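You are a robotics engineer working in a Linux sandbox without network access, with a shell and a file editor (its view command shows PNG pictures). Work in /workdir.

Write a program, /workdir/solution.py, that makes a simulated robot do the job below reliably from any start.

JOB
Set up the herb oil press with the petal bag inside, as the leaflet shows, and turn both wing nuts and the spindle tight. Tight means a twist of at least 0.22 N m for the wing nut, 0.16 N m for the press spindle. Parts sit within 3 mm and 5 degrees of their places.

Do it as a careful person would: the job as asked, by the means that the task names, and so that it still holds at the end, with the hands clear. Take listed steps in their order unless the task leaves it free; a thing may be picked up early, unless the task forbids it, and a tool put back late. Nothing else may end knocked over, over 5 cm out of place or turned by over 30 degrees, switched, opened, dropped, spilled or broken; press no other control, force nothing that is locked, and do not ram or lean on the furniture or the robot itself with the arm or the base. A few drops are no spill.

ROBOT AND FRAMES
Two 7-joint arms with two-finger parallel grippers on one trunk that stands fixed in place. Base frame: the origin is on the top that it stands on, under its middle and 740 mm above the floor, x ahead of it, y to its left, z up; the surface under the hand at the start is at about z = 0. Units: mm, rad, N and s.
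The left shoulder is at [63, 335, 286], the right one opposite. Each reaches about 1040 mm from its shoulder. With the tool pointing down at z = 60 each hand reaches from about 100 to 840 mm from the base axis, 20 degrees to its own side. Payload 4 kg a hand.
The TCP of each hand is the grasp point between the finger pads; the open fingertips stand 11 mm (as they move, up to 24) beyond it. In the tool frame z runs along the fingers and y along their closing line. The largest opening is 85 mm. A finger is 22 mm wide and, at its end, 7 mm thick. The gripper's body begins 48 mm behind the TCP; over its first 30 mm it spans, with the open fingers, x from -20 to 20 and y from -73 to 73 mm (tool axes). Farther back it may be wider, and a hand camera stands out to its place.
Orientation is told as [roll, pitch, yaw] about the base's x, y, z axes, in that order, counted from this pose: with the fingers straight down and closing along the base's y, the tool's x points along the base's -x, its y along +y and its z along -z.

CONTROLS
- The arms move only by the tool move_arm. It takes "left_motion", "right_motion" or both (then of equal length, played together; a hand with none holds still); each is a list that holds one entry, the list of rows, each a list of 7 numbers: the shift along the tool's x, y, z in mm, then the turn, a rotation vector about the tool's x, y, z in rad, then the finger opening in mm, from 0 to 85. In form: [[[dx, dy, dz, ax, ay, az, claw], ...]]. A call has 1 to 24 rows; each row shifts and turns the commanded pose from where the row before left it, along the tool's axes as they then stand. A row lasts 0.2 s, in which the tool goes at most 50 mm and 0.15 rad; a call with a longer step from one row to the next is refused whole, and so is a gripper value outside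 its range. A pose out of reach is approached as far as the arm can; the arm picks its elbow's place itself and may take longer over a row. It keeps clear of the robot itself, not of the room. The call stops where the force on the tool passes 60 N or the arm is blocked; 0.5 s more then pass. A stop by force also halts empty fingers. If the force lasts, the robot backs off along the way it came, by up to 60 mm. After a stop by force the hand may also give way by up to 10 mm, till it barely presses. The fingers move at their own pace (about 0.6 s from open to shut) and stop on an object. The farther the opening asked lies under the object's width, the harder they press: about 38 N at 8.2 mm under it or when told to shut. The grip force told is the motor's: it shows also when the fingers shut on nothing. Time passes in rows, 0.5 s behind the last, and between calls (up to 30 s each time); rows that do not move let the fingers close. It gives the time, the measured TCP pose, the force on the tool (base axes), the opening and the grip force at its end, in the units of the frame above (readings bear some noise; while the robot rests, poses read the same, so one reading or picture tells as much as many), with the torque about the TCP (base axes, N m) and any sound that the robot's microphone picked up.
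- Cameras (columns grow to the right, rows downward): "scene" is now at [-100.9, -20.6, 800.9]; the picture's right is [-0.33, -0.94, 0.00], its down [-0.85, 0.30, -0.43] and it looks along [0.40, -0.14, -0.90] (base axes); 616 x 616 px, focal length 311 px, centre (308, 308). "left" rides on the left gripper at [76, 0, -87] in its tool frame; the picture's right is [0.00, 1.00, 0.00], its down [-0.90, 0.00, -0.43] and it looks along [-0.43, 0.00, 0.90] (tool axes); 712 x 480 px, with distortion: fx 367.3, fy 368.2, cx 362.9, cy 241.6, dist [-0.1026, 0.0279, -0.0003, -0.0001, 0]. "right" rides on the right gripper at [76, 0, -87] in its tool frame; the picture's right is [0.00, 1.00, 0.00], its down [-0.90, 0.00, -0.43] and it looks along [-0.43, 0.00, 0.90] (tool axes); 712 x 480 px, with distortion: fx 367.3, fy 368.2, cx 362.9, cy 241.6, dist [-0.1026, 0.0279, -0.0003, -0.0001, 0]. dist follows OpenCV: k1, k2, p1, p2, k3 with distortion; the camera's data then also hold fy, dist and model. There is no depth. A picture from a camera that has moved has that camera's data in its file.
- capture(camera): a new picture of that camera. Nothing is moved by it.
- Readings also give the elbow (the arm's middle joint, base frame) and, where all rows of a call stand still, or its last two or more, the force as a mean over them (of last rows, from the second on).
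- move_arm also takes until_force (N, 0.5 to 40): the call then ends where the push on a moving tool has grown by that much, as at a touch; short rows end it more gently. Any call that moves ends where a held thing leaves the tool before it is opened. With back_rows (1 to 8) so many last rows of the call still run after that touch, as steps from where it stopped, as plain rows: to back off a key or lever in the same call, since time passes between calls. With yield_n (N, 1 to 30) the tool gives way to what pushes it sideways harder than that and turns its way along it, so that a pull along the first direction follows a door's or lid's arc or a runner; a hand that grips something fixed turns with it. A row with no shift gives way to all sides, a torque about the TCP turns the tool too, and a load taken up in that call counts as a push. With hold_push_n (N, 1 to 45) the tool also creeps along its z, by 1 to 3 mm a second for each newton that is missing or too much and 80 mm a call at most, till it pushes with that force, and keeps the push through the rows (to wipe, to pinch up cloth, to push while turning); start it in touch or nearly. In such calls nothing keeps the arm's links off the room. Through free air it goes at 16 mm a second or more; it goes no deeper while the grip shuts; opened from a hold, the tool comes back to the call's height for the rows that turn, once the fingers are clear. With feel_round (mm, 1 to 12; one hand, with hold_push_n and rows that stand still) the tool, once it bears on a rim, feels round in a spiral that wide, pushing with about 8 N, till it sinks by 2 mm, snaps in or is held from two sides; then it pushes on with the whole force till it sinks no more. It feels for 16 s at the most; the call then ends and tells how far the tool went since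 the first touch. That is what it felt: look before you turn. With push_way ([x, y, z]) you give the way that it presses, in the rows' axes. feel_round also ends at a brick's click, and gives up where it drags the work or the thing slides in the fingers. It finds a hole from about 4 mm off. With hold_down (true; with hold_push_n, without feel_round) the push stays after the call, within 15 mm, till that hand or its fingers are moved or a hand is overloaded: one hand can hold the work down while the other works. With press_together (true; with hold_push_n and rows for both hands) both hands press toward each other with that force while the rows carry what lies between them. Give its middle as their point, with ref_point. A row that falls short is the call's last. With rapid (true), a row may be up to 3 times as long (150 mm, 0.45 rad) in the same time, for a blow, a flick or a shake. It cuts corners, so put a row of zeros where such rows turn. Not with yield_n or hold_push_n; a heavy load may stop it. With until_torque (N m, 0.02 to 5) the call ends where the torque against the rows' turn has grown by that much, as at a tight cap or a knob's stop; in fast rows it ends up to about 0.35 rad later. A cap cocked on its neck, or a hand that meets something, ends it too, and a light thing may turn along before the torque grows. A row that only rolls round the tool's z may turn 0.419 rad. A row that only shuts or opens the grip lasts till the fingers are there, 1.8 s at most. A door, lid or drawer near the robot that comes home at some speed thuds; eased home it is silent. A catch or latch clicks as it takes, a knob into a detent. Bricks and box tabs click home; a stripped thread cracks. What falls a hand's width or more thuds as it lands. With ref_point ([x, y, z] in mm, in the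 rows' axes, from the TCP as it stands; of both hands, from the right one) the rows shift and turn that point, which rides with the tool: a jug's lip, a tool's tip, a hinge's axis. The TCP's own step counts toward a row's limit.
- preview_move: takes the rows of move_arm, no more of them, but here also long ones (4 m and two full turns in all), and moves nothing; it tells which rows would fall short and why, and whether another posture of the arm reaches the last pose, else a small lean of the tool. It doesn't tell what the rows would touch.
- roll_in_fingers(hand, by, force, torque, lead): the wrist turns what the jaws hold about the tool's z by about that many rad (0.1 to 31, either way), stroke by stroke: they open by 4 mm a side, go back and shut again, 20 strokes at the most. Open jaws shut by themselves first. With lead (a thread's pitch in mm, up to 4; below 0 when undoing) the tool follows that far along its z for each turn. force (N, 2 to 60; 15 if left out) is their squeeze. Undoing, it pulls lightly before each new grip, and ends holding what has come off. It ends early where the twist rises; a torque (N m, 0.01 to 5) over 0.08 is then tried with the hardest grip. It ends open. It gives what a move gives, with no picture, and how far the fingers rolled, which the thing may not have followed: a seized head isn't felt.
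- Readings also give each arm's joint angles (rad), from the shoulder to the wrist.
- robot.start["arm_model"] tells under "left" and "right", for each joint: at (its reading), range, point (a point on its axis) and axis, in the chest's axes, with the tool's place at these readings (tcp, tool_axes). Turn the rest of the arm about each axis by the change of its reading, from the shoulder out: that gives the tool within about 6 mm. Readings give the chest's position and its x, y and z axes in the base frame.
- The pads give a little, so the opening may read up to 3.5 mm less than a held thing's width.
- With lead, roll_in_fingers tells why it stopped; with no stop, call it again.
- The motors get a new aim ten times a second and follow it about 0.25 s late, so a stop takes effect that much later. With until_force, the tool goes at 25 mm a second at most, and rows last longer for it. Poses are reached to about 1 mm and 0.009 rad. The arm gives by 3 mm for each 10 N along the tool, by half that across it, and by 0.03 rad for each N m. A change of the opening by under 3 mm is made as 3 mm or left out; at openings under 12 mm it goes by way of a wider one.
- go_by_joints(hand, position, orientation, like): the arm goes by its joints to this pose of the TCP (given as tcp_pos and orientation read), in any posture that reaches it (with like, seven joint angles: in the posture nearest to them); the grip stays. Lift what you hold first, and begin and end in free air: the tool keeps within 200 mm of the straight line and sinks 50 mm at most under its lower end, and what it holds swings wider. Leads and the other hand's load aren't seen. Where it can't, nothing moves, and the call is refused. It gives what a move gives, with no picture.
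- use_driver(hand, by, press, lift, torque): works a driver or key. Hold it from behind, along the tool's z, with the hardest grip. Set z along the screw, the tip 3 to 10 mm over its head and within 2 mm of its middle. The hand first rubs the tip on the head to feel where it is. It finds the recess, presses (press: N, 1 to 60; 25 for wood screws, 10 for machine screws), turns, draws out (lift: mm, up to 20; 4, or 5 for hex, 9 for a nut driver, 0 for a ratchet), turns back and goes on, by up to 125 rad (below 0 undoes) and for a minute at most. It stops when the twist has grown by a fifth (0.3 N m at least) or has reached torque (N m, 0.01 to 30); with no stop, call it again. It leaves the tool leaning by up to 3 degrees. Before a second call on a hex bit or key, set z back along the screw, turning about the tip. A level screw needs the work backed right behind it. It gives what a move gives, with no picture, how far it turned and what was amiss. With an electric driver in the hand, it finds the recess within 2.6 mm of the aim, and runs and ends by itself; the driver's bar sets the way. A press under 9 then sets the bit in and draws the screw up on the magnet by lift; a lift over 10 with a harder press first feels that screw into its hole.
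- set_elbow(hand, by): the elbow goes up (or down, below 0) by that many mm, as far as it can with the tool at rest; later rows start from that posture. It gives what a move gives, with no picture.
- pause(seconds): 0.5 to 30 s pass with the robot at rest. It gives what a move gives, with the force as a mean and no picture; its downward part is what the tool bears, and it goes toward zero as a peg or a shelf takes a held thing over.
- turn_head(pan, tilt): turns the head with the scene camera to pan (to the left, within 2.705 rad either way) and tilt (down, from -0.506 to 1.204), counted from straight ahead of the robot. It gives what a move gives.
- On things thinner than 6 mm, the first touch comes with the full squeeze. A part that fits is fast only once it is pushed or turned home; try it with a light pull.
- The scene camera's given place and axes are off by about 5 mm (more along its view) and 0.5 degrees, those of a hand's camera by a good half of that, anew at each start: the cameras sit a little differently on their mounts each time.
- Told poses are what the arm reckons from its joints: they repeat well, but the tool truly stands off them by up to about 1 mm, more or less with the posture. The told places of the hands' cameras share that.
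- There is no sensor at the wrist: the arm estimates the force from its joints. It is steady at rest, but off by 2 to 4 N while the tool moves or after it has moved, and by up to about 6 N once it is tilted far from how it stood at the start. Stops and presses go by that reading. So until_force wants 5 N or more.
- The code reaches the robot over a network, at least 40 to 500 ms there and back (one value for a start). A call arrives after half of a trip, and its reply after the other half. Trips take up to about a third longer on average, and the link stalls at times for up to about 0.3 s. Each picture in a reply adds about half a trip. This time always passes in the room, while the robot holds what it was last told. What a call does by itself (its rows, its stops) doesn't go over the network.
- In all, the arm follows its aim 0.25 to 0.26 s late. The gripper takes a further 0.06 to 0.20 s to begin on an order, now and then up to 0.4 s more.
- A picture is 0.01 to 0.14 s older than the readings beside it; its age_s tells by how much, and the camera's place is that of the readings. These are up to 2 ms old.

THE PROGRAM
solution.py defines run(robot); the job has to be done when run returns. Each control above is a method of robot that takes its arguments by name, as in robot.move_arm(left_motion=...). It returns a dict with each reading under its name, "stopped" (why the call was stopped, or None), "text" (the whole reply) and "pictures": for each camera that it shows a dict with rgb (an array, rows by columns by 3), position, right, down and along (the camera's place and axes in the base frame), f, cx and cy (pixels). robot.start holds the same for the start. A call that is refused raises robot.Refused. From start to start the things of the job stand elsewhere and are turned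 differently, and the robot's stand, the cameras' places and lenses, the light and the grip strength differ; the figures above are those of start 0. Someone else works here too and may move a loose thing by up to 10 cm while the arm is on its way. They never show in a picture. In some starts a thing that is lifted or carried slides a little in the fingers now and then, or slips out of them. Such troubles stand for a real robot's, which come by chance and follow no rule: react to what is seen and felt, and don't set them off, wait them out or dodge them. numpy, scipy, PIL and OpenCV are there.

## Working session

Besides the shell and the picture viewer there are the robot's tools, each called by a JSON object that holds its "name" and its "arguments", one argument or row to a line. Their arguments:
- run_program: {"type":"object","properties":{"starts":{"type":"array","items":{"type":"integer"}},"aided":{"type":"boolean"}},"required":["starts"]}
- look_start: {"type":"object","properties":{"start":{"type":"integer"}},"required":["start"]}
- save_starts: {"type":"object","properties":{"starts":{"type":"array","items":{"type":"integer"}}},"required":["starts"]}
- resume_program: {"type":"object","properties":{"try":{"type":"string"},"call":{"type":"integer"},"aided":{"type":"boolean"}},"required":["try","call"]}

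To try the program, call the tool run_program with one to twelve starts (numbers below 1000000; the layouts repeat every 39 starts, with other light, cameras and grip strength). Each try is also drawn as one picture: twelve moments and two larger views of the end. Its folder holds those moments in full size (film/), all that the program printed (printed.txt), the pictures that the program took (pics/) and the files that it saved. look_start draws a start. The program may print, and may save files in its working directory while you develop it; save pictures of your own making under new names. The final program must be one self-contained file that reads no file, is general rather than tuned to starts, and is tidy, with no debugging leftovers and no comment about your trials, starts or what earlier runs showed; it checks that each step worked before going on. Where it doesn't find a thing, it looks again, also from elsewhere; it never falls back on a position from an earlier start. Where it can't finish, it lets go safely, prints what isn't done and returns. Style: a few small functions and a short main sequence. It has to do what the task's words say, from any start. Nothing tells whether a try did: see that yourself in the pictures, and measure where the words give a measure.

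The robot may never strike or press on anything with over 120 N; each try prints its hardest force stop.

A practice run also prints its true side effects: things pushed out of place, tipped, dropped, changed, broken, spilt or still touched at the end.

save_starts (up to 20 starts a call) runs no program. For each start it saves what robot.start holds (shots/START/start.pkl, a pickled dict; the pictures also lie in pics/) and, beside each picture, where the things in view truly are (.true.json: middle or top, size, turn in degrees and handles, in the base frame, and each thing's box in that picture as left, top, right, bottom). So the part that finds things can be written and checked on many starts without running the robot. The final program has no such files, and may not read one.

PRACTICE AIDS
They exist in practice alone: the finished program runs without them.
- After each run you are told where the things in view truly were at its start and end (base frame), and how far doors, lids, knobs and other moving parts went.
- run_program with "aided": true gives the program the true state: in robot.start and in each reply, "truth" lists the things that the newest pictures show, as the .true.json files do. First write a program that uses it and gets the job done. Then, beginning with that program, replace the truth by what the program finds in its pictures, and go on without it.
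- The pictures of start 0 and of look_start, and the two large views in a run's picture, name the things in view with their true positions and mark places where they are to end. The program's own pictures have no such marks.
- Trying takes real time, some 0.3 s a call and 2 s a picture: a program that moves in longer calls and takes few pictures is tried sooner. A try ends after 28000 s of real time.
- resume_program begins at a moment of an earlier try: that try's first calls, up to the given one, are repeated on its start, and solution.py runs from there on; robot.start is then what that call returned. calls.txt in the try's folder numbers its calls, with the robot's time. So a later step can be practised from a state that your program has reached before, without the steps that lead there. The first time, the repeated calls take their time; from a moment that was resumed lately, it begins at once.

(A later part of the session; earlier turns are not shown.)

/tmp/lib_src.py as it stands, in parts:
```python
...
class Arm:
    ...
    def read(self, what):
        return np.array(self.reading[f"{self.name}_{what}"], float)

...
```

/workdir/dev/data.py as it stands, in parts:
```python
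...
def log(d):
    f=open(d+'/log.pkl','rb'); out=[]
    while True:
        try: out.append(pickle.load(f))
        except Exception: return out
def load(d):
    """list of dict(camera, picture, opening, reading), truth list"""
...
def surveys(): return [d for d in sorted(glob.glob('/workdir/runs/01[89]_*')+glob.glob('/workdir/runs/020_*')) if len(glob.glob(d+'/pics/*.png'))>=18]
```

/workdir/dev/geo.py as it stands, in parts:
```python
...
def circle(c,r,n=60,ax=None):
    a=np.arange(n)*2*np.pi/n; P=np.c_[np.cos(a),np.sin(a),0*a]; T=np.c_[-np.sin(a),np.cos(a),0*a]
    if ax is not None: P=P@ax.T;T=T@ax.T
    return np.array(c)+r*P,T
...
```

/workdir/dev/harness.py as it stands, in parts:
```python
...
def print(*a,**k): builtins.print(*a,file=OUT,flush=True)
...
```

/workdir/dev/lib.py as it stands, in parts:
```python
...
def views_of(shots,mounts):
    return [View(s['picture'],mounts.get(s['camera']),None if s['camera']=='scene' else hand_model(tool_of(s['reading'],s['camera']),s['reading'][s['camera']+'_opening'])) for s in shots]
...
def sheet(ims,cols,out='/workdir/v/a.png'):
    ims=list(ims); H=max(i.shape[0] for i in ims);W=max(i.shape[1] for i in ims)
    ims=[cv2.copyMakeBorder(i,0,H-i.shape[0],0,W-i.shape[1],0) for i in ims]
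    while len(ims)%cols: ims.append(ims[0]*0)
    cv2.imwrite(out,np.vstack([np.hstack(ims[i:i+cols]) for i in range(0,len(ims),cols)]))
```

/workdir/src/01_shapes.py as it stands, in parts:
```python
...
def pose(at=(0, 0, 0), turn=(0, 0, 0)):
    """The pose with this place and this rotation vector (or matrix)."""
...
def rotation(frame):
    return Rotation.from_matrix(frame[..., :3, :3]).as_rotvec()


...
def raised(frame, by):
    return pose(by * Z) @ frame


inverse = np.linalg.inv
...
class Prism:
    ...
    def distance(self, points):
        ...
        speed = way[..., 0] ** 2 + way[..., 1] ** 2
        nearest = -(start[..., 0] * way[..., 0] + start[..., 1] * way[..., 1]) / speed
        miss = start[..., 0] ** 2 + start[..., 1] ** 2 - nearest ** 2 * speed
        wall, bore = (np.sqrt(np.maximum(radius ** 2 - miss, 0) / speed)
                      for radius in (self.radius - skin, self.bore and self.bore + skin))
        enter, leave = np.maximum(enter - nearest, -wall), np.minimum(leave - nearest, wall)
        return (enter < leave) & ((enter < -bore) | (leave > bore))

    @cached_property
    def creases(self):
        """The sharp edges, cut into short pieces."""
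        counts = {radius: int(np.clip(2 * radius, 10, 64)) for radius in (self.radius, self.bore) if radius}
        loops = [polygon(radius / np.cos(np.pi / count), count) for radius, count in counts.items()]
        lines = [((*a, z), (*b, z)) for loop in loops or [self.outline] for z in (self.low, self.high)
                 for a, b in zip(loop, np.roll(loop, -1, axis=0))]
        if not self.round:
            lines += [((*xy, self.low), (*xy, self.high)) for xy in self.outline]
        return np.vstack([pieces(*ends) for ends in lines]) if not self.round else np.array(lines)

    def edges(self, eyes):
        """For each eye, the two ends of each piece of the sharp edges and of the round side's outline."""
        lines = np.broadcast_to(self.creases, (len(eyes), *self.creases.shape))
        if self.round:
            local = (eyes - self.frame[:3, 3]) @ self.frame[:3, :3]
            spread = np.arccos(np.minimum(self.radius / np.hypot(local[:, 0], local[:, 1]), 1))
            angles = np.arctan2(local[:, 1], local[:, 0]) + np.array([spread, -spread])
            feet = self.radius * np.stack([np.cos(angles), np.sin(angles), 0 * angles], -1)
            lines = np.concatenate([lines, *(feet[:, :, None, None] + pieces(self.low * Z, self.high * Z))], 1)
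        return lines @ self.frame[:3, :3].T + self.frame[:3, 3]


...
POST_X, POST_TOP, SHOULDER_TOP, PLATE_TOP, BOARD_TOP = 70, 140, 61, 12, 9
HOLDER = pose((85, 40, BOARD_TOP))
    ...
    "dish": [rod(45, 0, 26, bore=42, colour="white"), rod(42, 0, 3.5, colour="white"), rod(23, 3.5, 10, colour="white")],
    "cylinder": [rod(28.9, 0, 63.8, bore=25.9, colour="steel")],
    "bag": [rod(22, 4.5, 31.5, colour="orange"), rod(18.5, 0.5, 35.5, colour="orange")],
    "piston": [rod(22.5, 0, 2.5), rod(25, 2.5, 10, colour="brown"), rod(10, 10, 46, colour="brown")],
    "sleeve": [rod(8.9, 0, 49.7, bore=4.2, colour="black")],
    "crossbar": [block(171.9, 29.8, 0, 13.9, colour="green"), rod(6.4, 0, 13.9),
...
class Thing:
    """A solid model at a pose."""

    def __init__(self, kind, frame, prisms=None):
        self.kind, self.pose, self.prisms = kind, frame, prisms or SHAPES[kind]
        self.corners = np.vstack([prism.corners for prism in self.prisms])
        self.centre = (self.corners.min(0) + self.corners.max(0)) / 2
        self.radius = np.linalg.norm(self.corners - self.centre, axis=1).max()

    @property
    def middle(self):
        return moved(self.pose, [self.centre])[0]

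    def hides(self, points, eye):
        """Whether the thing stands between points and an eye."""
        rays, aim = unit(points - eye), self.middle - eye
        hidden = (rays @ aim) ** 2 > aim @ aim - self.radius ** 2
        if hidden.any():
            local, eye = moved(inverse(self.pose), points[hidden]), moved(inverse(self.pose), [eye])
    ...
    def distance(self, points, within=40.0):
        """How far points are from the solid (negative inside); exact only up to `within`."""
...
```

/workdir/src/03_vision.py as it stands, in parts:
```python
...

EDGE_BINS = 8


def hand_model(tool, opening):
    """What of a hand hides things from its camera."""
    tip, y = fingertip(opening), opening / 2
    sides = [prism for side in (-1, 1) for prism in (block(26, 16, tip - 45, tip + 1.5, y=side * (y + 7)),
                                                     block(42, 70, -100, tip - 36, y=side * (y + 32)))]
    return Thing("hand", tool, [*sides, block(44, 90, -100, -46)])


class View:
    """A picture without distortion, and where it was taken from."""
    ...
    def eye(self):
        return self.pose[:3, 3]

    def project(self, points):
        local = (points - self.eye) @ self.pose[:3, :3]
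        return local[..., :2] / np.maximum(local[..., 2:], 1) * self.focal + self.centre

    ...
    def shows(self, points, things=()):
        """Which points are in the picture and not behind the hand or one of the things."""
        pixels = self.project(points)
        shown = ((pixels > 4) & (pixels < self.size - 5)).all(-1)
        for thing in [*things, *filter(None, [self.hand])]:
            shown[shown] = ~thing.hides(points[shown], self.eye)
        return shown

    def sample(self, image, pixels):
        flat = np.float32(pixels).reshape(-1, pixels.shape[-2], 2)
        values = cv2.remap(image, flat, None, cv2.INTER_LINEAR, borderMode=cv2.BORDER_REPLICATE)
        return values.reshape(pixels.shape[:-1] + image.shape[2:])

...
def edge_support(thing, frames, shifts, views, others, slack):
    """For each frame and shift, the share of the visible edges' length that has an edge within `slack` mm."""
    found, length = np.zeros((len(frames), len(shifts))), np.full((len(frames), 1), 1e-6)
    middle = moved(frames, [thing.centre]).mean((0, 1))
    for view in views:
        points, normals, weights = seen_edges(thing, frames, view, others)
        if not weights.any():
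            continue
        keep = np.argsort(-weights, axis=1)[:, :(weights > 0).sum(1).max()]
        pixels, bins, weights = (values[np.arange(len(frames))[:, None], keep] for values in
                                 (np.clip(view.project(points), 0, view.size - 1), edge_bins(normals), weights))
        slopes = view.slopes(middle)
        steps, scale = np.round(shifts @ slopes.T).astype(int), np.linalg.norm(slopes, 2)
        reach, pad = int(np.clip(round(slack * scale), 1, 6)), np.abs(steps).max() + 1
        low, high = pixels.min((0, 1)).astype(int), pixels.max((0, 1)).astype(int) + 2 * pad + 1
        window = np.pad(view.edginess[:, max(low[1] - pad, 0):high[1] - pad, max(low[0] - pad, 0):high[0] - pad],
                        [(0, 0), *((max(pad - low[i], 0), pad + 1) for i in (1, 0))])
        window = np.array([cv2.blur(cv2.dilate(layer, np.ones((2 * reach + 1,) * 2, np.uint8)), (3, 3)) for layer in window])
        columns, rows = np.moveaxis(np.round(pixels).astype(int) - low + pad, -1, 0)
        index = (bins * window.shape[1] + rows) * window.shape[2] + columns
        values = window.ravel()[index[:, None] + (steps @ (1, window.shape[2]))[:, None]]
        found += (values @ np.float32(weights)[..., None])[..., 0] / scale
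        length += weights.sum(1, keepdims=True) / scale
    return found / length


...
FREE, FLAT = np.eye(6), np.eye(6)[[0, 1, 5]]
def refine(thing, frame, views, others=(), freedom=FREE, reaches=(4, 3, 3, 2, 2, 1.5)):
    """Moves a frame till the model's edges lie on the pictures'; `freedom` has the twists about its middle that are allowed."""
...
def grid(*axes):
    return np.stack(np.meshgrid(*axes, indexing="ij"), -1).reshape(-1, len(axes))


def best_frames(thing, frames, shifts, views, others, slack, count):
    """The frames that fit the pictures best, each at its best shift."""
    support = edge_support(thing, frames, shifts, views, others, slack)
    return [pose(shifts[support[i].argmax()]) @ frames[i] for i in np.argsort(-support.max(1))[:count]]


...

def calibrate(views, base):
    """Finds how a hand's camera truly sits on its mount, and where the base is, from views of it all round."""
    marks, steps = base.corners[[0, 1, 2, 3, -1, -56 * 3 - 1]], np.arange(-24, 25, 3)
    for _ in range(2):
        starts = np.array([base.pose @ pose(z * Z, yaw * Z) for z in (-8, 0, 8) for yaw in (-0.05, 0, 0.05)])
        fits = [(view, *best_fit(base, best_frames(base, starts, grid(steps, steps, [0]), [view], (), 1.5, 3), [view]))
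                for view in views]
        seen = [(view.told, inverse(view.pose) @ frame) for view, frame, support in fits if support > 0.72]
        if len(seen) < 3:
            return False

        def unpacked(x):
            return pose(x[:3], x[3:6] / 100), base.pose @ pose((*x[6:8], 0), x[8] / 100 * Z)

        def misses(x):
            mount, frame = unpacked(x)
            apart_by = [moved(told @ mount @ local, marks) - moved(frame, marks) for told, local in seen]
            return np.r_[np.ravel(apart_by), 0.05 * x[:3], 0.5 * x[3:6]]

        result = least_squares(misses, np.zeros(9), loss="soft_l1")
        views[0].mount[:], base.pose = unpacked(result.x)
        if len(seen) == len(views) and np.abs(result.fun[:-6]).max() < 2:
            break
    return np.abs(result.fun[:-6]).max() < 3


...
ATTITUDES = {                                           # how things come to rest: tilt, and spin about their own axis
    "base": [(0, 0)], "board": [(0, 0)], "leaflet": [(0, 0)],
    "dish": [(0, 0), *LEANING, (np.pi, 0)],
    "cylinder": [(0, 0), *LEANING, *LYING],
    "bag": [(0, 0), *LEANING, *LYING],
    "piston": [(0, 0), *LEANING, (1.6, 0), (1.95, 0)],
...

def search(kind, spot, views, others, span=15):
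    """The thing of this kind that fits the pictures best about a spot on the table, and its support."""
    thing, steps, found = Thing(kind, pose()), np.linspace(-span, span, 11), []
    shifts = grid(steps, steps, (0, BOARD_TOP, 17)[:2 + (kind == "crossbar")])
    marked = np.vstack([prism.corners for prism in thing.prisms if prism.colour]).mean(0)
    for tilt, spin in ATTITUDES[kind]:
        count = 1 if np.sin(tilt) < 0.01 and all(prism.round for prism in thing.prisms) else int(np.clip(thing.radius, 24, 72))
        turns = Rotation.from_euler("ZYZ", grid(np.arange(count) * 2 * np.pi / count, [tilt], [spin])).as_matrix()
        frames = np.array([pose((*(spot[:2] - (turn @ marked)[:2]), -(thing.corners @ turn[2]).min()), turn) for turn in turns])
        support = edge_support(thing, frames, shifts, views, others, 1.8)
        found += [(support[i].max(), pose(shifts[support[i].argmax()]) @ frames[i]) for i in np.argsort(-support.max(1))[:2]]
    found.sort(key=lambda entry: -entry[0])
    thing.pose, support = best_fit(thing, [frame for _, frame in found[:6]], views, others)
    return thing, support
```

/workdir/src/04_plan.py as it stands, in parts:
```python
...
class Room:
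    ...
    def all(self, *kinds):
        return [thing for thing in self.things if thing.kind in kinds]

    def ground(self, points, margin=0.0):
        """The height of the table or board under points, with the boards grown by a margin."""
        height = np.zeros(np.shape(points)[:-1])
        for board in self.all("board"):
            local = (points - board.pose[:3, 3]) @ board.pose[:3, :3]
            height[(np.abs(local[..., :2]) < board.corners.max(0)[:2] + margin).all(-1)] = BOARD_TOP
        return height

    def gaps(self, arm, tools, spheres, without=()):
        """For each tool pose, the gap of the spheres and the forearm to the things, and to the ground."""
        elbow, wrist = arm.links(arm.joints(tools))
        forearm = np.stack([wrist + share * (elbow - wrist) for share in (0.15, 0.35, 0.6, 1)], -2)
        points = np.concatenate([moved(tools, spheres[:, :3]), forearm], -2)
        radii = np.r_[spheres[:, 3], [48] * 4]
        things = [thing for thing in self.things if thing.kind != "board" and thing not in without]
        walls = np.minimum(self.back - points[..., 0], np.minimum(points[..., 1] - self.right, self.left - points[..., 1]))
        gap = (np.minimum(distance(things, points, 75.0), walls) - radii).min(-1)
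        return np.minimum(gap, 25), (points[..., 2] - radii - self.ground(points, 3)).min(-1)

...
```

```bash
cd /workdir && sed -i 's/colour="steel"/colour="dark"/; s/colour="black"/colour="dark"/g; s/colour="orange"/colour="yellow"/g; s/"brass"/"yellow"/g' src/01_shapes.py && python3 - <<'E'
s=open('src/03_vision.py').read()
s=s.replace('''EDGE_BINS = 8
''','''EDGE_BINS = 8
WOOD = (0.21, 0.32)
PALETTE = {        # the logarithms of red / green, green / blue and brightness against the table's, and their spreads
    "wood": ((0, 0, -0.05), (0.05, 0.07, 0.25)),
    "board": ((-0.27, -0.25, -0.08), (0.05, 0.06, 0.22)),
    "white": ((-0.2, -0.3, 0.54), (0.05, 0.06, 0.2)),
    "dark": ((-0.22, -0.27, -0.9), (0.05, 0.06, 0.3)),
    "brown": ((0.01, -0.15, -0.85), (0.06, 0.07, 0.3)),
    "green": ((-0.49, -0.14, -0.35), (0.07, 0.06, 0.3)),
    "yellow": ((0.04, 0.45, -0.3), (0.08, 0.16, 0.4)),
}
''')
s=s.replace('''    @cached_property
    def edginess(self):''','''    @cached_property
    def colours(self):
        """Each pixel's place in the palette, which is counted from the table's colour in this picture."""
        tones = np.log(self.smooth + 12) @ np.float32([(1, 0, 1 / 3), (-1, 1, 1 / 3), (0, -1, 1 / 3)])
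        table = grid(np.arange(0, 620, 12), np.arange(-600, 600, 12), [0])
        samples, wood = self.sample(tones, self.project(table[self.shows(table), None]))[:, 0], np.array([*WOOD, 5])
        for reach in (0.17, 0.1):
            near = np.linalg.norm(samples[:, :2] - wood[:2], axis=1) < reach
            wood = np.median(samples[near], 0) if near.sum() > 10 else wood
        return np.argmin([(((tones - np.float32(wood + tone)) / np.float32(spread)) ** 2).sum(-1)
                          for tone, spread in PALETTE.values()], 0).astype(np.uint8)

    def coloured(self, colour):
        return np.float32(self.colours == list(PALETTE).index(colour))

    @cached_property
    def edginess(self):''')
open('src/03_vision.py','w').write(s)
E
cat > /tmp/t6.py <<'E'
import sys,pickle; sys.path.insert(0,'/workdir/dev')
from lib import *
C=np.array([(90,140,190),(150,150,130),(255,255,255),(0,0,0),(0,0,200),(0,200,0),(0,255,255)],'u1'); ims=[]
for d in [surveys()[i] for i in (1,6,8)]:
    shots,tr=load(d); V=views_of(shots,{}); print([(t['kind'],t['yaw']) for t in tr if 'board' in t['kind']])
    for i in (0,2,9):
        t=time.time(); im=C[V[i].colours]
        if i==0: im=im[100:480,50:570]
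        else: im=cv2.resize(im,None,fx=.75,fy=.75,interpolation=cv2.INTER_NEAREST)
        ims.append(im)
print(time.time()-t); sheet(ims,3)
E
python3 /tmp/t6.py
```

```text
[('dboard', -90.0), ('sboard', -90.0)]
[('sboard', -90.0), ('dboard', -81.0)]
[('sboard', -90.0), ('dboard', -90.0)]
0.07021784782409668
```

View /workdir/v/a.png

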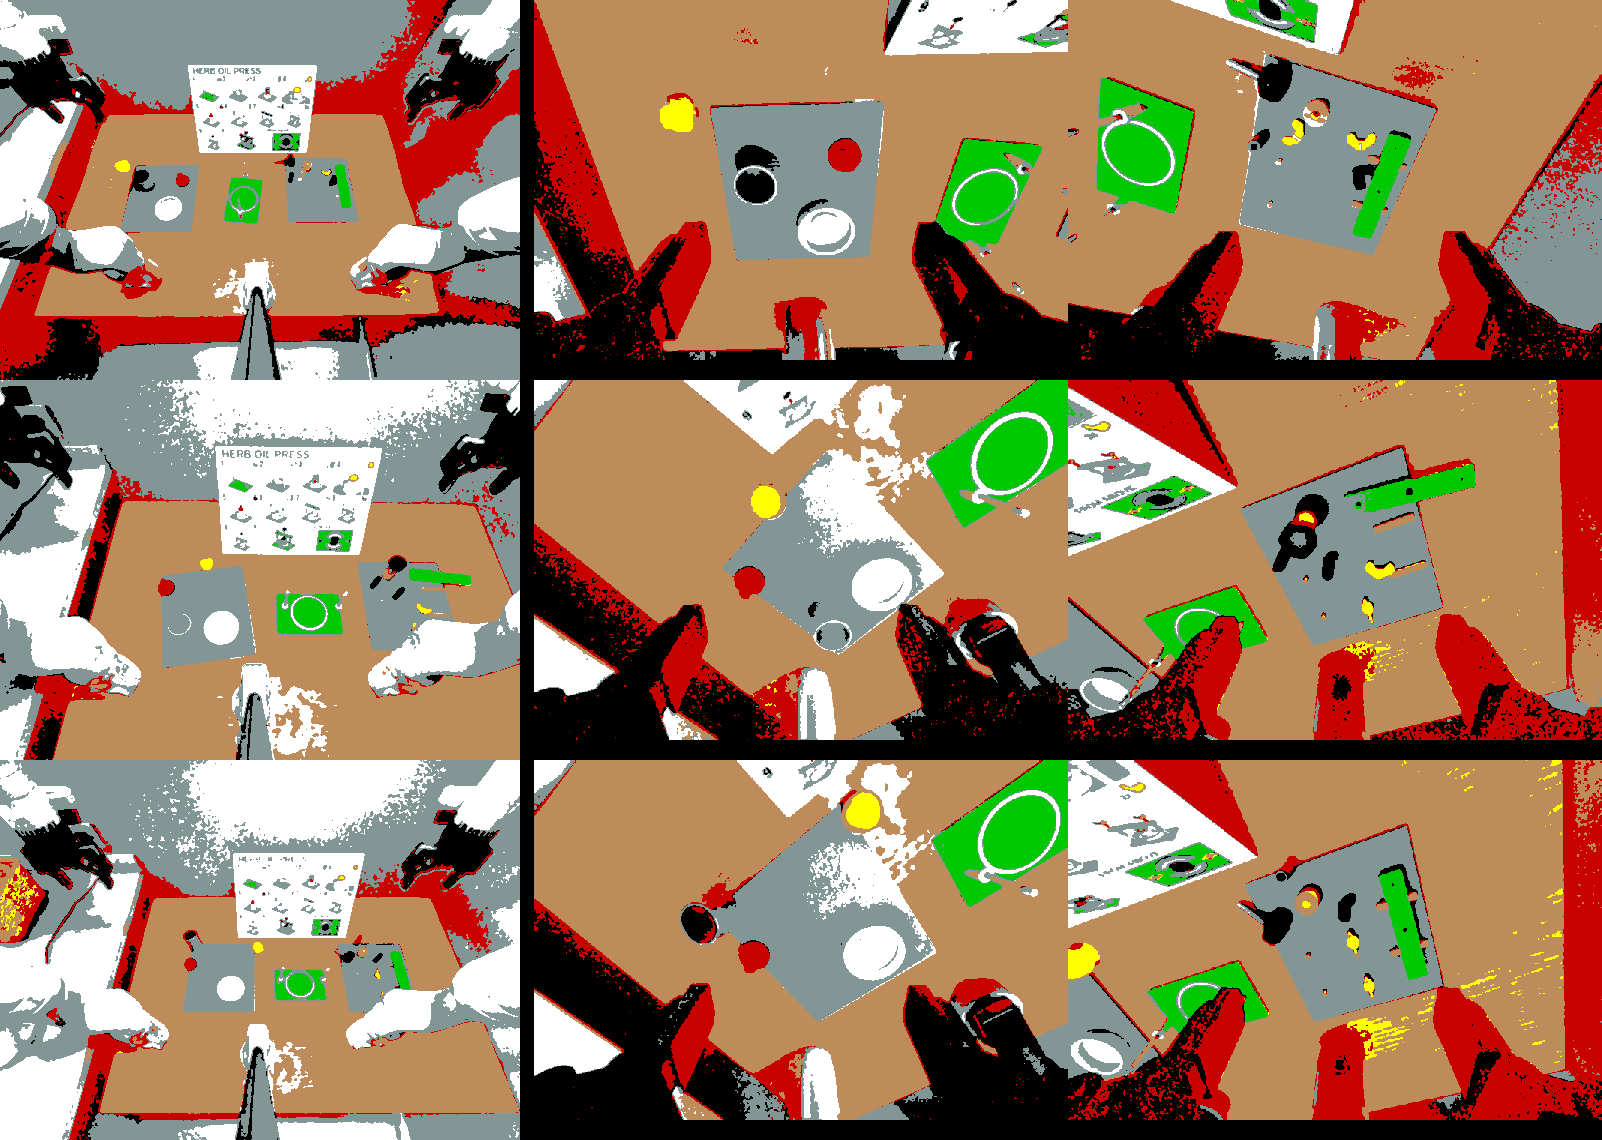

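```bash
cd /workdir && python3 - <<'E'
s=open('src/03_vision.py').read()
s=s.replace('''    """For each frame and shift, the share of the visible edges' length that has an edge within `slack` mm."""''',
'''    """For each frame and shift, the length of the model's edges that have an edge within `slack` mm, and of all in view."""''')
s=s.replace("    return found / length\n","    return found, length\n")
a=s.index('def best_frames'); b=s.index('def calibrate')
s=s[:a]+'''def evidence(found, length):
    return found - CHANCE * length


def best_frames(thing, frames, shifts, views, others, slack, count):
    """The frames that fit the pictures best, each at its best shift, as (evidence, frame)."""
    merits = evidence(*edge_support(thing, frames, shifts, views, others, slack))
    return [(merits[i].max(), pose(shifts[merits[i].argmax()]) @ frames[i]) for i in np.argsort(-merits.max(1))[:count]]


def support(thing, views, others=()):
    """The share of the thing's visible edges that the pictures show where the model has them."""
    found, length = edge_support(thing, thing.pose[None], np.zeros((1, 3)), views, others, 0)
    return float(found[0, 0] / length[0, 0])


def best_fit(thing, guesses, views, others=(), freedom=FREE):
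    """The thing at that one of the rated guesses which fits best once refined."""
    fits = np.array([refine(thing, frame, views, others, freedom) for _, frame in guesses])
    return thing.at(best_frames(thing, fits, np.zeros((1, 3)), views, others, 0, 1)[0][1])


'''+s[b:]
s=s.replace('''        fits = [(view, *best_fit(base, best_frames(base, starts, grid(steps, steps, [0]), [view], (), 1.5, 3), [view]))
                for view in views]
        seen = [(view.told, inverse(view.pose) @ frame) for view, frame, support in fits if support > 0.72]
''','''        fits = [best_fit(base, best_frames(base, starts, grid(steps, steps, [0]), [view], (), 1.5, 3), [view]) for view in views]
        seen = [(view.told, inverse(view.pose) @ fit.pose) for view, fit in zip(views, fits) if support(fit, [view]) > 0.72]
''')
s=s.replace('EDGE_BINS = 8\n','EDGE_BINS = 8\nCHANCE = 0.35      # about this share of a misplaced model\'s edges meets an edge all the same\n')
s=s.replace('''    "base": [(0, 0)], "board": [(0, 0)], "leaflet": [(0, 0)],
''','')
a=s.index('def search')
s=s[:a]+'''def search(kind, spot, views, others, span=15):
    """The thing of this kind that fits the pictures best with its coloured part about a spot on the table."""
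    thing, steps, guesses = Thing(kind, pose()), np.linspace(-span, span, 11), []
    shifts = grid(steps, steps, (0, BOARD_TOP, 17)[:2 + (kind == "crossbar")])
    marked = np.vstack([prism.corners for prism in thing.prisms if prism.colour]).mean(0)
    for tilt, spin in ATTITUDES[kind]:
        count = 1 if np.sin(tilt) < 0.01 and all(prism.round for prism in thing.prisms) else int(np.clip(thing.radius, 24, 72))
        turns = Rotation.from_euler("ZYZ", grid(np.arange(count) * 2 * np.pi / count, [tilt], [spin])).as_matrix()
        frames = np.array([pose((*(spot[:2] - (turn @ marked)[:2]), -(thing.corners @ turn[2]).min()), turn) for turn in turns])
        guesses += best_frames(thing, frames, shifts, views, others, 1.8, 2)
    return best_fit(thing, sorted(guesses, key=lambda guess: -guess[0])[:6], views, others)


def likely_spots(kind, views, room):
    """Places on the table where the views agree on the kind's colour, or on detail that no known thing explains."""
    model = Thing(kind, pose())
    colour = next(prism.colour for prism in model.prisms if prism.colour)
    axes = np.arange(60, room.back, 4), np.arange(room.right, room.left, 4), (18, 35, 75)
    points, sums = grid(*axes).reshape(len(axes[0]), -1, 3), 0
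    for view in views:
        unknown = view.uncovered(room.obstacles())
        cue = view.coloured(colour) + cv2.blur(view.edginess.max(0), (5, 5))
        sums = sums + view.sample(np.dstack([cue * unknown, unknown]), view.project(points))
    sums = sums.reshape(len(axes[0]), -1, 3, 2)
    blur = min(model.radius, 50) / 10
    rating = ndimage.gaussian_filter(sums[..., 0] / (sums[..., 1] + 1), (blur, blur, 0)).max(2)
    peaks = np.argwhere(rating == ndimage.maximum_filter(rating, 7))
    peaks = sorted(peaks, key=lambda peak: -rating[tuple(peak)])[:5]
    return [(rating[i, j], np.array([axes[0][i], axes[1][j], 20.0])) for i, j in peaks]


def best_rectangles(top_view, size, count=1):
    """The poses of rectangles inside which a top view of the table is high, and around which it is low."""
    reach = int(np.hypot(*size) / 8) + 8
    cells, ratings = 4 * grid(*[np.arange(-reach, reach + 1)] * 2), []
    yaws = np.arange(-np.pi / 2, np.pi / 2, 0.05)
    for yaw in yaws:
        beyond = (np.abs(cells @ pose(turn=yaw * Z)[:2, :2]) - np.divide(size, 2)).max(1).reshape(2 * reach + 1, -1)
        inside, around = (beyond < 0) & (beyond > -40), (beyond > 0) & (beyond < 20)
        ratings.append(cv2.filter2D(top_view, -1, inside / inside.sum() - around / around.sum()))
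    ratings, found = np.array(ratings), []
    for _ in range(count):
        turn, i, j = np.unravel_index(ratings.argmax(), ratings.shape)
        found.append(pose(TOP_VIEW[i, j], yaws[turn] * Z))
        ratings[:, np.linalg.norm(TOP_VIEW - TOP_VIEW[i, j], axis=-1) < min(size)] = -np.inf
    return found


TOP_VIEW = grid(np.arange(0, 900, 4), np.arange(-900, 900, 4), [5]).reshape(225, 450, 3)


def read_scene(view):
    """The table's edges, the press base, the boards and the leaflet, from a picture of the head's camera."""
    wood, board, green = (view.sample(view.coloured(colour), view.project(TOP_VIEW)) for colour in ("wood", "board", "green"))
    patches = ndimage.label(ndimage.binary_opening(wood > 0.5, iterations=2))[0]
    table = TOP_VIEW[np.bincount(patches.ravel())[patches] * (patches > 0) > 1200]
    (_, right, _), (back, left, _) = np.percentile(table, (0.3, 99.7), axis=0)
    things = [Thing("base", raised(best_rectangles(green, (180, 120))[0], -5))]
    things += [Thing("board", raised(frame, -5)) for frame in best_rectangles(board - wood, (270, 240), 2)]
    leaflet, steps = Thing("leaflet", pose()), np.arange(-15, 16, 6)
    frames = np.array([pose((x, y, 0), yaw * Z) for x, y, yaw in grid(np.arange(back - 85, 380, -36), np.arange(right + 200, left - 200, 36), (-0.1, 0, 0.1))])
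    things.append(best_fit(leaflet, best_frames(leaflet, frames, grid(steps, steps, [0]), [view], (), 5, 4), [view], (), FLAT))
    return Room(things, back, right, left)
'''
s=s.replace('''    def sample(self''','''    def uncovered(self, things):
        """Which pixels show neither the hand nor one of the things."""
        columns, rows = (np.arange(1.5, size, 4) for size in self.size)
        rays = np.c_[(grid(columns, rows) - self.centre) / self.focal, np.ones(len(columns) * len(rows))] @ self.pose[:3, :3].T
        shown = self.shows(self.eye + rays * self.eye[2] / np.maximum(-rays[:, 2:], 0.2), things).reshape(len(columns), -1)
        return cv2.resize(cv2.erode(np.float32(shown.T), np.ones((3, 3))), tuple(self.size))

    def sample(self''')
open('src/03_vision.py','w').write(s)
s=open('src/01_shapes.py').read()
s=s.replace('''    @property
    def middle(self):''','''    def at(self, frame):
        return Thing(self.kind, frame, self.prisms)

    @property
    def middle(self):''')
open('src/01_shapes.py','w').write(s)
s=open('src/04_plan.py').read()
s=s.replace('''    def ground(self''','''    def obstacles(self, *without):
        return [thing for thing in self.things if thing.kind != "board" and thing not in without]

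    def ground(self''')
s=s.replace('''        things = [thing for thing in self.things if thing.kind != "board" and thing not in without]
''','').replace("distance(things, points, 75.0)","distance(self.obstacles(*without), points, 75.0)")
open('src/04_plan.py','w').write(s)
E
cat > /tmp/t7.py <<'E'
import sys,pickle; sys.path.insert(0,'/workdir/dev')
from lib import *
for d in surveys():
    shots,tr=load(d); V=views_of(shots[:1],{}); T={t['kind']:t for t in tr}; t0=time.time(); room=read_scene(V[0]); by=T['base']['centre'][1]
    o=f"{d[-7:]} back {room.back:.0f} r {room.right-by:.0f} l {room.left-by:.0f}"
    for th in room.things:
        c=min([t for t in tr if th.kind in t['kind']],key=lambda t:np.linalg.norm(t['centre'][:2]-th.pose[:2,3]))
        o+=f" | {th.kind[:3]} {np.round(th.pose[:2,3]-c['centre'][:2])} {(np.degrees(rotation(th.pose)[2])-c['yaw']+45)%90-45:.0f} {support(th,V):.2f}"
    print(o,round(time.time()-t0,1))
E
python3 /tmp/t7.py
```

```text
_start1 back 632 r -594 l 574 | bas [-6. -6.] 0 0.87 | boa [-7. -7.] 1 0.65 | boa [-5. -2.] 2 0.71 | lea [40. -1.] 1 0.74 0.9
start27 back 764 r -582 l 602 | bas [18.  2.] 2 0.83 | boa [15.  7.] 2 0.82 | boa [19.  4.] 2 0.80 | lea [23.  6.] -0 0.80 1.0
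_start4 back 640 r -604 l 576 | bas [  2. -12.] 0 0.85 | boa [  1. -15.] -1 0.77 | boa [  3. -12.] -1 0.55 | lea [  7. -11.] 1 0.71 0.9
_start0 back 648 r -584 l 600 | bas [6. 4.] 0 0.87 | boa [4. 3.] 1 0.74 | boa [13.  5.] 2 0.49 | lea [16.  7.] 3 0.71 0.9
start12 back 644 r -588 l 596 | bas [6. 4.] 0 0.81 | boa [1. 2.] -1 0.78 | boa [4. 2.] 1 0.67 | lea [8. 2.] 0 0.64 0.9
start14 back 660 r -584 l 604 | bas [14.  4.] 0 0.83 | boa [12.  7.] 1 0.76 | boa [15.  4.] -1 0.51 | lea [23.  8.] 3 0.75 0.9
start16 back 636 r -576 l 604 | bas [-6.  8.] 0 0.88 | boa [-6.  7.] -2 0.74 | boa [-9.  8.] -1 0.52 | lea [-2.  5.] -1 0.70 0.9
start18 back 624 r -588 l 588 | bas [-10.   0.] 0 0.85 | boa [-9. -1.] -1 0.73 | boa [-9.  1.] 1 0.49 | lea [-1.  0.] 2 0.74 0.9
start19 back 656 r -596 l 600 | bas [6. 0.] 0 0.84 | boa [7. 4.] 2 0.75 | boa [11. -4.] -1 0.52 | lea [18.  3.] 2 0.80 0.9
_start2 back 636 r -580 l 600 | bas [-6.  4.] 0 0.86 | boa [-5.  4.] -0 0.79 | boa [-5.  4.] -1 0.50 | lea [-3.  4.] -1 0.70 0.9
start21 back 632 r -580 l 604 | bas [-10.   8.] 0 0.84 | boa [-11.  12.] -1 0.78 | boa [-8. 12.] -1 0.57 | lea [-4. 15.] 3 0.71 0.8
_start3 back 652 r -588 l 596 | bas [10.  4.] 0 0.86 | boa [14.  5.] 1 0.81 | boa [11.  4.] -1 0.67 | lea [13.  2.] -0 0.61 0.8
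_start5 back 648 r -596 l 592 | bas [ 2. -4.] 0 0.87 | boa [ 1. -5.] -0 0.78 | boa [ 7. -4.] 1 0.60 | lea [ 5. -4.] 0 0.74 0.9
_start6 back 640 r -604 l 580 | bas [ -2. -12.] 0 0.86 | boa [ -1. -10.] 0 0.80 | boa [ -1. -12.] -1 0.59 | lea [  9. -12.] -3 0.65 0.9
_start9 back 632 r -584 l 600 | bas [-10.   8.] 0 0.85 | boa [-7.  6.] 1 0.77 | boa [-10.   8.] -0 0.63 | lea [ 7. 10.] -1 0.70 0.9
```

```bash
cd /workdir && sed -i 's/np.arange(-24, 25, 3)/np.arange(-33, 34, 3)/' src/03_vision.py && cat >> src/03_vision.py <<'E'


def nearest_views(views, spot, room, count=3):
    """The views that show a spot best."""
    shown = [view for view in views if view.shows(spot + 20 * np.array([X, -X, Y, -Y]), room.all("column", "leaflet")).all()]
    return sorted(shown, key=lambda view: np.linalg.norm(view.eye - spot) + 3 * np.linalg.norm((view.eye - spot)[:2]))[:count]


def refit(thing, views, room, span, freedom=FLAT):
    """The thing at the place within a span of its last one where it fits the pictures best."""
    others, steps = room.obstacles(thing), np.linspace(-span, span, 11)
    starts = np.array([thing.pose @ pose(turn=yaw * Z) for yaw in np.linspace(-0.4, 0.4, 5) * span / thing.radius])
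    return best_fit(thing, best_frames(thing, starts, grid(steps, steps, [0]), views, others, span / 8, 3), views, others, freedom)


def find_fixtures(views, room):
    """Fits the boards and the leaflet closely, and finds the board that bears the spindle's holder and the pegs."""
    for thing in room.all("board", "leaflet"):
        thing.pose = refit(thing, views, room, 40 if thing.kind == "leaflet" else 15).pose
    frames = np.array([board.pose @ pose(turn=yaw * Z) for board in room.all("board") for yaw in (0, np.pi)])
    frame = best_frames(Thing("pegs", pose()), frames, np.zeros((1, 3)), views, room.obstacles(), 1.5, 1)[0][1]
    room.things += [Thing("pegs", frame), Thing("holder", frame @ HOLDER)]
E
cat > /tmp/t8.py <<'E'
import sys,pickle; sys.path.insert(0,'/workdir/dev')
from lib import *
out={}
for d in surveys()[int(sys.argv[1])::2]:
    shots,tr=load(d); M=dict(left=pose(),right=pose()); V=views_of(shots,M); T={t['kind']:t for t in tr}; t0=time.time(); room=read_scene(V[0]); base=room.things[0]; o=d[-7:]
    p0=base.pose[:3,3].copy(); ok=calibrate(V[4:8],base); sh=pose(base.pose[:3,3]-p0); ok2=calibrate(V[11:15],base)
    for t in room.things[1:]: t.pose=sh@t.pose
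    room.things+=[Thing('column',pose(p)) for p in ((60,335,0),(60,-335,0),(0,0,0))]
    HV=V[1:4]+V[8:11]; find_fixtures(HV,room); o+=f' {int(ok)}{int(ok2)}'
    for th in room.all('board','leaflet','pegs'):
        c=min([t for t in tr if th.kind.replace('pegs','sboard') in t['kind']],key=lambda t:np.linalg.norm(t['centre'][:2]-th.pose[:2,3]))
        o+=f" {th.kind[:3]} {np.linalg.norm(th.pose[:2,3]-c['centre'][:2]):.0f}/{(np.degrees(rotation(th.pose)[2])-c['yaw']-90+90)%180-90:.0f} {support(th,HV,room.obstacles(th)):.2f}"
    o+=f" yaw{np.degrees(rotation(room.all('pegs')[0].pose)[2]):.0f} hol {support(room.all('holder')[0],HV):.2f} {time.time()-t0:.1f}s\n   "; t0=time.time()
    for k in 'crossbar dish piston bag spindle sleeve sleeve nut nut cylinder'.split():
        res=[]
        for r,spot in likely_spots(k,HV,room)[:4]:
            vs=nearest_views(HV,spot,room)
            if not vs: continue
            th=search(k,spot,vs,room.obstacles(),15); e=min(np.linalg.norm(th.middle-t['centre']) for t in tr if t['kind']==k); res.append((r,support(th,vs,room.obstacles()),e,th))
        i=int(np.argmax([x[0]*.3+x[1] for x in res])); b=res[i]; room.things.append(b[3]); f=[x for x in res if x[2]>12]; f=max(f,key=lambda x:x[0]*.3+x[1]) if f else (0,0)
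        o+=f" {k[:3]}{'#%d'%i if i else ''}{'!!%.0f'%b[2] if b[2]>5 else ''} {b[0]:.1f},{b[1]:.2f}({f[0]:.1f},{f[1]:.2f})".replace('0.','.')
    print(o,f'{time.time()-t0:.0f}s',flush=True); out[d]=(M,[(t.kind,t.pose) for t in room.things])
pickle.dump(out,open(f'/tmp/fits{sys.argv[1]}.pkl','wb'))
E
export OMP_NUM_THREADS=1; python3 /tmp/t8.py 0 > /tmp/o0 2>&1 & OMP_NUM_THREADS=1 python3 /tmp/t8.py 1 > /tmp/o1 2>&1; wait; cat /tmp/o0 /tmp/o1
```

```text
_start1 11 boa 2/-1 0.65 boa 1/0 0.67 lea 4/1 0.78 peg 1/0 0.74 yaw0 hol 0.76 3.0s
    cro .6,.85(.5,.53) dis .8,.81(.5,.21) pis .9,.83(.5,.33) bag .8,.55(.7,.38) spi#1 .6,.68(.7,.41) sle#1 .7,.91(.8,.35) sle#1 .6,.91(.8,.35) nut .7,.82(.3,.39) nut .6,.78(.3,.39) cyl .7,.73(.5,.16) 17s
_start4 11 boa 0/-1 0.68 boa 2/0 0.73 lea 5/-0 0.70 peg 2/0 0.51 yaw0 hol 0.73 2.9s
    cro .5,.75(.4,.45) dis .8,.85(.5,.12) pis .8,.80(.6,.39) bag .8,.72(.7,.39) spi .7,.70(.6,.45) sle#1 .6,.88(.8,.39) sle#2 .6,.88(.8,.39) nut .7,.80(.3,.33) nut .6,.76(.3,.33) cyl .6,.75(.4,.30) 16s
start12 11 boa 2/-0 0.62 boa 2/-0 0.64 lea 3/0 0.75 peg 2/-0 0.59 yaw-2 hol 0.71 2.8s
    cro!!31 .6,.48(.6,.48) dis .8,.77(.4,.21) pis .9,.73(.5,.43) bag .8,.70(.7,.32) spi .6,.63(.5,.43) sle#3 .6,.91(.6,.33) sle#2!!727 .6,.33(.6,.33) nut#1 .6,.76(.2,.40) nut .8,.70(.2,.40) cyl#1 .5,.65(.6,.17) 16s
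start16 11 boa 2/0 0.67 boa 1/0 0.72 lea 3/0 0.73 peg 1/0 0.85 yaw0 hol 0.42 2.9s
    cro .6,.80(.2,.29) dis .8,.82(.4,.18) pis .9,.72(.6,.25) bag .8,.54(.7,.36) spi#2 .5,.66(.5,.23) sle .6,.90(.6,.42) sle#3 .5,.91(.6,.42) nut .7,.80(.3,.44) nut .6,.80(.3,.44) cyl#3!!5 .4,.69(.4,.38) 16s
start19 11 boa 2/1 0.62 boa 2/0 0.65 lea 3/-1 0.75 peg 2/0 0.50 yaw0 hol 0.73 3.1s
    cro .5,.75(.5,.44) dis .8,.81(.4,.11) pis .9,.75(.6,.31) bag .9,.65(.6,.26) spi .6,.66(.6,.31) sle .7,.87(.6,.40) sle#1!!612 .6,.40(.6,.40) nut .7,.75(.3,.41) nut .6,.76(.3,.41) cyl#3!!11 .5,.53(.6,.32) 16s
start21 11 boa 1/-0 0.70 boa 0/-0 0.65 lea 2/-1 0.66 peg 0/-0 0.46 yaw-0 hol 0.74 2.8s
    cro .5,.74(.4,.45) dis .8,.83(.4,.16) pis .9,.74(.7,.16) bag .8,.69(.4,.47) spi#2 .6,.65(.6,.27) sle#2 .6,.86(.7,.32) sle#1!!710 .7,.32(.7,.32) nut .8,.71(.5,.67) nut .6,.76(.3,.44) cyl#3!!328 .5,.30(.5,.30) 15s
_start5 11 boa 2/0 0.64 boa 2/0 0.61 lea 4/0 0.71 peg 2/0 0.78 yaw-2 hol 0.73 2.7s
    cro!!37 .5,.55(.5,.55) dis .8,.77(.4,.22) pis .9,.72(.6,.48) bag .8,.71(.3,.46) spi#2!!485 .4,.41(.4,.41) sle#3 .6,.87(.6,.47) sle#3!!153 .6,.62(.6,.62) nut#1 .7,.80(.3,.46) nut .8,.74(.3,.47) cyl#3!!11 .4,.66(.5,.27) 16s
_start9 11 boa 1/-1 0.68 boa 1/-0 0.65 lea 7/2 0.61 peg 1/-1 0.49 yaw3 hol 0.79 2.9s
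    cro#1 .4,.73(.4,.40) dis .8,.81(.6,.19) pis .9,.76(.5,.27) bag .8,.62(.6,.38) spi#1 .6,.65(.7,.32) sle#1 .7,.87(.9,.30) sle#1 .6,.88(.9,.30) nut#1 .7,.80(.3,.35) nut .7,.76(.3,.35) cyl .7,.71(.4,.48) 16s
start27 11 boa 1/-0 0.71 boa 1/-0 0.71 lea 3/-0 0.77 peg 1/-0 0.52 yaw-0 hol 0.80 3.0s
    cro#1 .5,.77(.4,.48) dis .8,.76(.3,.34) pis .9,.82(.6,.23) bag .8,.47(.7,.44) spi#1 .6,.68(.8,.39) sle#2 .6,.89(.9,.36) sle#1 .7,.76(.9,.36) nut .7,.78(.3,.41) nut .6,.78(.3,.41) cyl .8,.75(.5,.68) 17s
_start0 11 boa 1/0 0.66 boa 2/1 0.64 lea 2/-0 0.67 peg 2/1 0.73 yaw-2 hol 0.78 3.0s
    cro .6,.77(.5,.45) dis .8,.71(.4,.23) pis .9,.82(.5,.33) bag .9,.67(.6,.41) spi .7,.65(.6,.42) sle#1 .7,.87(.6,.43) sle#1!!805 .6,.43(.6,.43) nut .7,.81(.3,.35) nut .6,.76(.3,.35) cyl .6,.74(.5,.29) 15s
start14 11 boa 2/-0 0.63 boa 3/-0 0.69 lea 4/1 0.66 peg 3/-0 0.52 yaw-0 hol 0.76 2.9s
    cro .5,.75(.4,.44) dis .8,.83(.4,.20) pis .9,.79(.5,.25) bag .8,.60(.6,.38) spi#1 .6,.62(.5,.30) sle#3!!505 .5,.37(.5,.37) sle#3 .5,.89(.6,.32) nut .7,.80(.4,.46) nut .5,.79(.3,.45) cyl#3 .4,.72(.6,.23) 16s
start18 11 boa 1/0 0.59 boa 1/-1 0.69 lea 7/-1 0.59 peg 1/-1 0.58 yaw3 hol 0.76 2.9s
    cro!!68 .5,.48(.5,.48) dis .8,.79(.4,.20) pis .8,.78(.6,.35) bag .8,.63(.7,.30) spi#1 .6,.69(.4,.32) sle .7,.85(.5,.41) sle#1 .6,.88(.5,.41) nut .8,.74(.3,.39) nut .6,.78(.3,.39) cyl#2!!11 .4,.54(.6,.23) 15s
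_start2 11 boa 2/0 0.65 boa 3/-0 0.71 lea 4/1 0.70 peg 3/-0 0.52 yaw-0 hol 0.76 2.9s
    cro .5,.78(.4,.48) dis .8,.82(.4,.20) pis .9,.78(.5,.25) bag .8,.51(.6,.35) spi .6,.71(.5,.35) sle .8,.84(.6,.42) sle#2 .6,.82(.6,.42) nut .7,.80(.3,.26) nut .6,.78(.3,.42) cyl#3 .4,.74(.5,.43) 15s
_start3 11 boa 1/1 0.66 boa 0/0 0.59 lea 2/0 0.72 peg 0/0 0.47 yaw0 hol 0.73 2.8s
    cro .5,.71(.5,.38) dis .8,.80(.5,.20) pis .9,.77(.6,.28) bag .8,.72(.7,.39) spi .6,.62(.5,.42) sle .7,.82(.6,.37) sle#2 .6,.83(.6,.37) nut .8,.68(.5,.53) nut .6,.69(.2,.59) cyl#2 .5,.71(.5,.25) 16s
_start6 11 boa 1/-0 0.69 boa 2/-0 0.69 lea 0/-0 0.73 peg 2/-0 0.48 yaw-0 hol 0.78 2.8s
    cro .5,.78(.5,.48) dis .8,.81(.3,.32) pis .9,.77(.6,.24) bag .8,.72(.7,.38) spi .6,.66(.5,.46) sle .7,.87(.5,.41) sle#3!!780 .5,.46(.5,.46) nut#1 .7,.80(.3,.22) nut .8,.71(.3,.26) cyl#2 .5,.74(.6,.23) 16s
```

```bash
cd /workdir && cat > /tmp/t9.py <<'E'
import sys,pickle; sys.path.insert(0,'/workdir/dev')
from lib import *
out={**pickle.load(open('/tmp/fits0.pkl','rb')),**pickle.load(open('/tmp/fits1.pkl','rb'))}; ims=[]
for n in sys.argv[1:]:
    d=[d for d in out if d.endswith('start'+n)][0]; shots,tr=load(d); M,things=out[d]; V=views_of(shots,M); HV=V[1:4]+V[8:11]
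    room=read_scene(V[0]); room.things=[Thing(*t) for t in things if t[0] not in('sleeve','cylinder','spindle')]
    sp=likely_spots('sleeve',HV,room); print([(round(r,2),s[:2]) for r,s in sp],room.right,room.left)
    for v in (HV[0],HV[1],HV[4]):
        u=v.uncovered(room.obstacles()); im=(v.rgb[...,::-1]*(.4+.6*u[...,None])).astype('u1'); im[(v.coloured('dark')*u)>.5]=(255,0,0)
        for r,s in sp: cv2.circle(im,tuple(np.int32(np.clip(v.project(s),-999,999))),12,(0,0,255),2)
        ims.append(cv2.resize(im,None,fx=.72,fy=.72,interpolation=cv2.INTER_AREA))
sheet(ims,3)
E
python3 /tmp/t9.py 21 5 14
```

```text
[(np.float32(0.88), array([ 300., -428.])), (np.float32(0.68), array([188., 452.])), (np.float32(0.67), array([212., 412.])), (np.float32(0.63), array([ 304., -288.])), (np.float32(0.57), array([216., 204.]))] -728.0 456.0
[(np.float32(0.67), array([204., 408.])), (np.float32(0.65), array([188., 440.])), (np.float32(0.64), array([ 308., -404.])), (np.float32(0.63), array([ 312., -268.])), (np.float32(0.56), array([216., 216.]))] -744.0 444.0
[(np.float32(0.82), array([ 308., -360.])), (np.float32(0.65), array([208., 452.])), (np.float32(0.63), array([232., 404.])), (np.float32(0.58), array([216., 220.])), (np.float32(0.55), array([176., 200.]))] -732.0 456.0
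```

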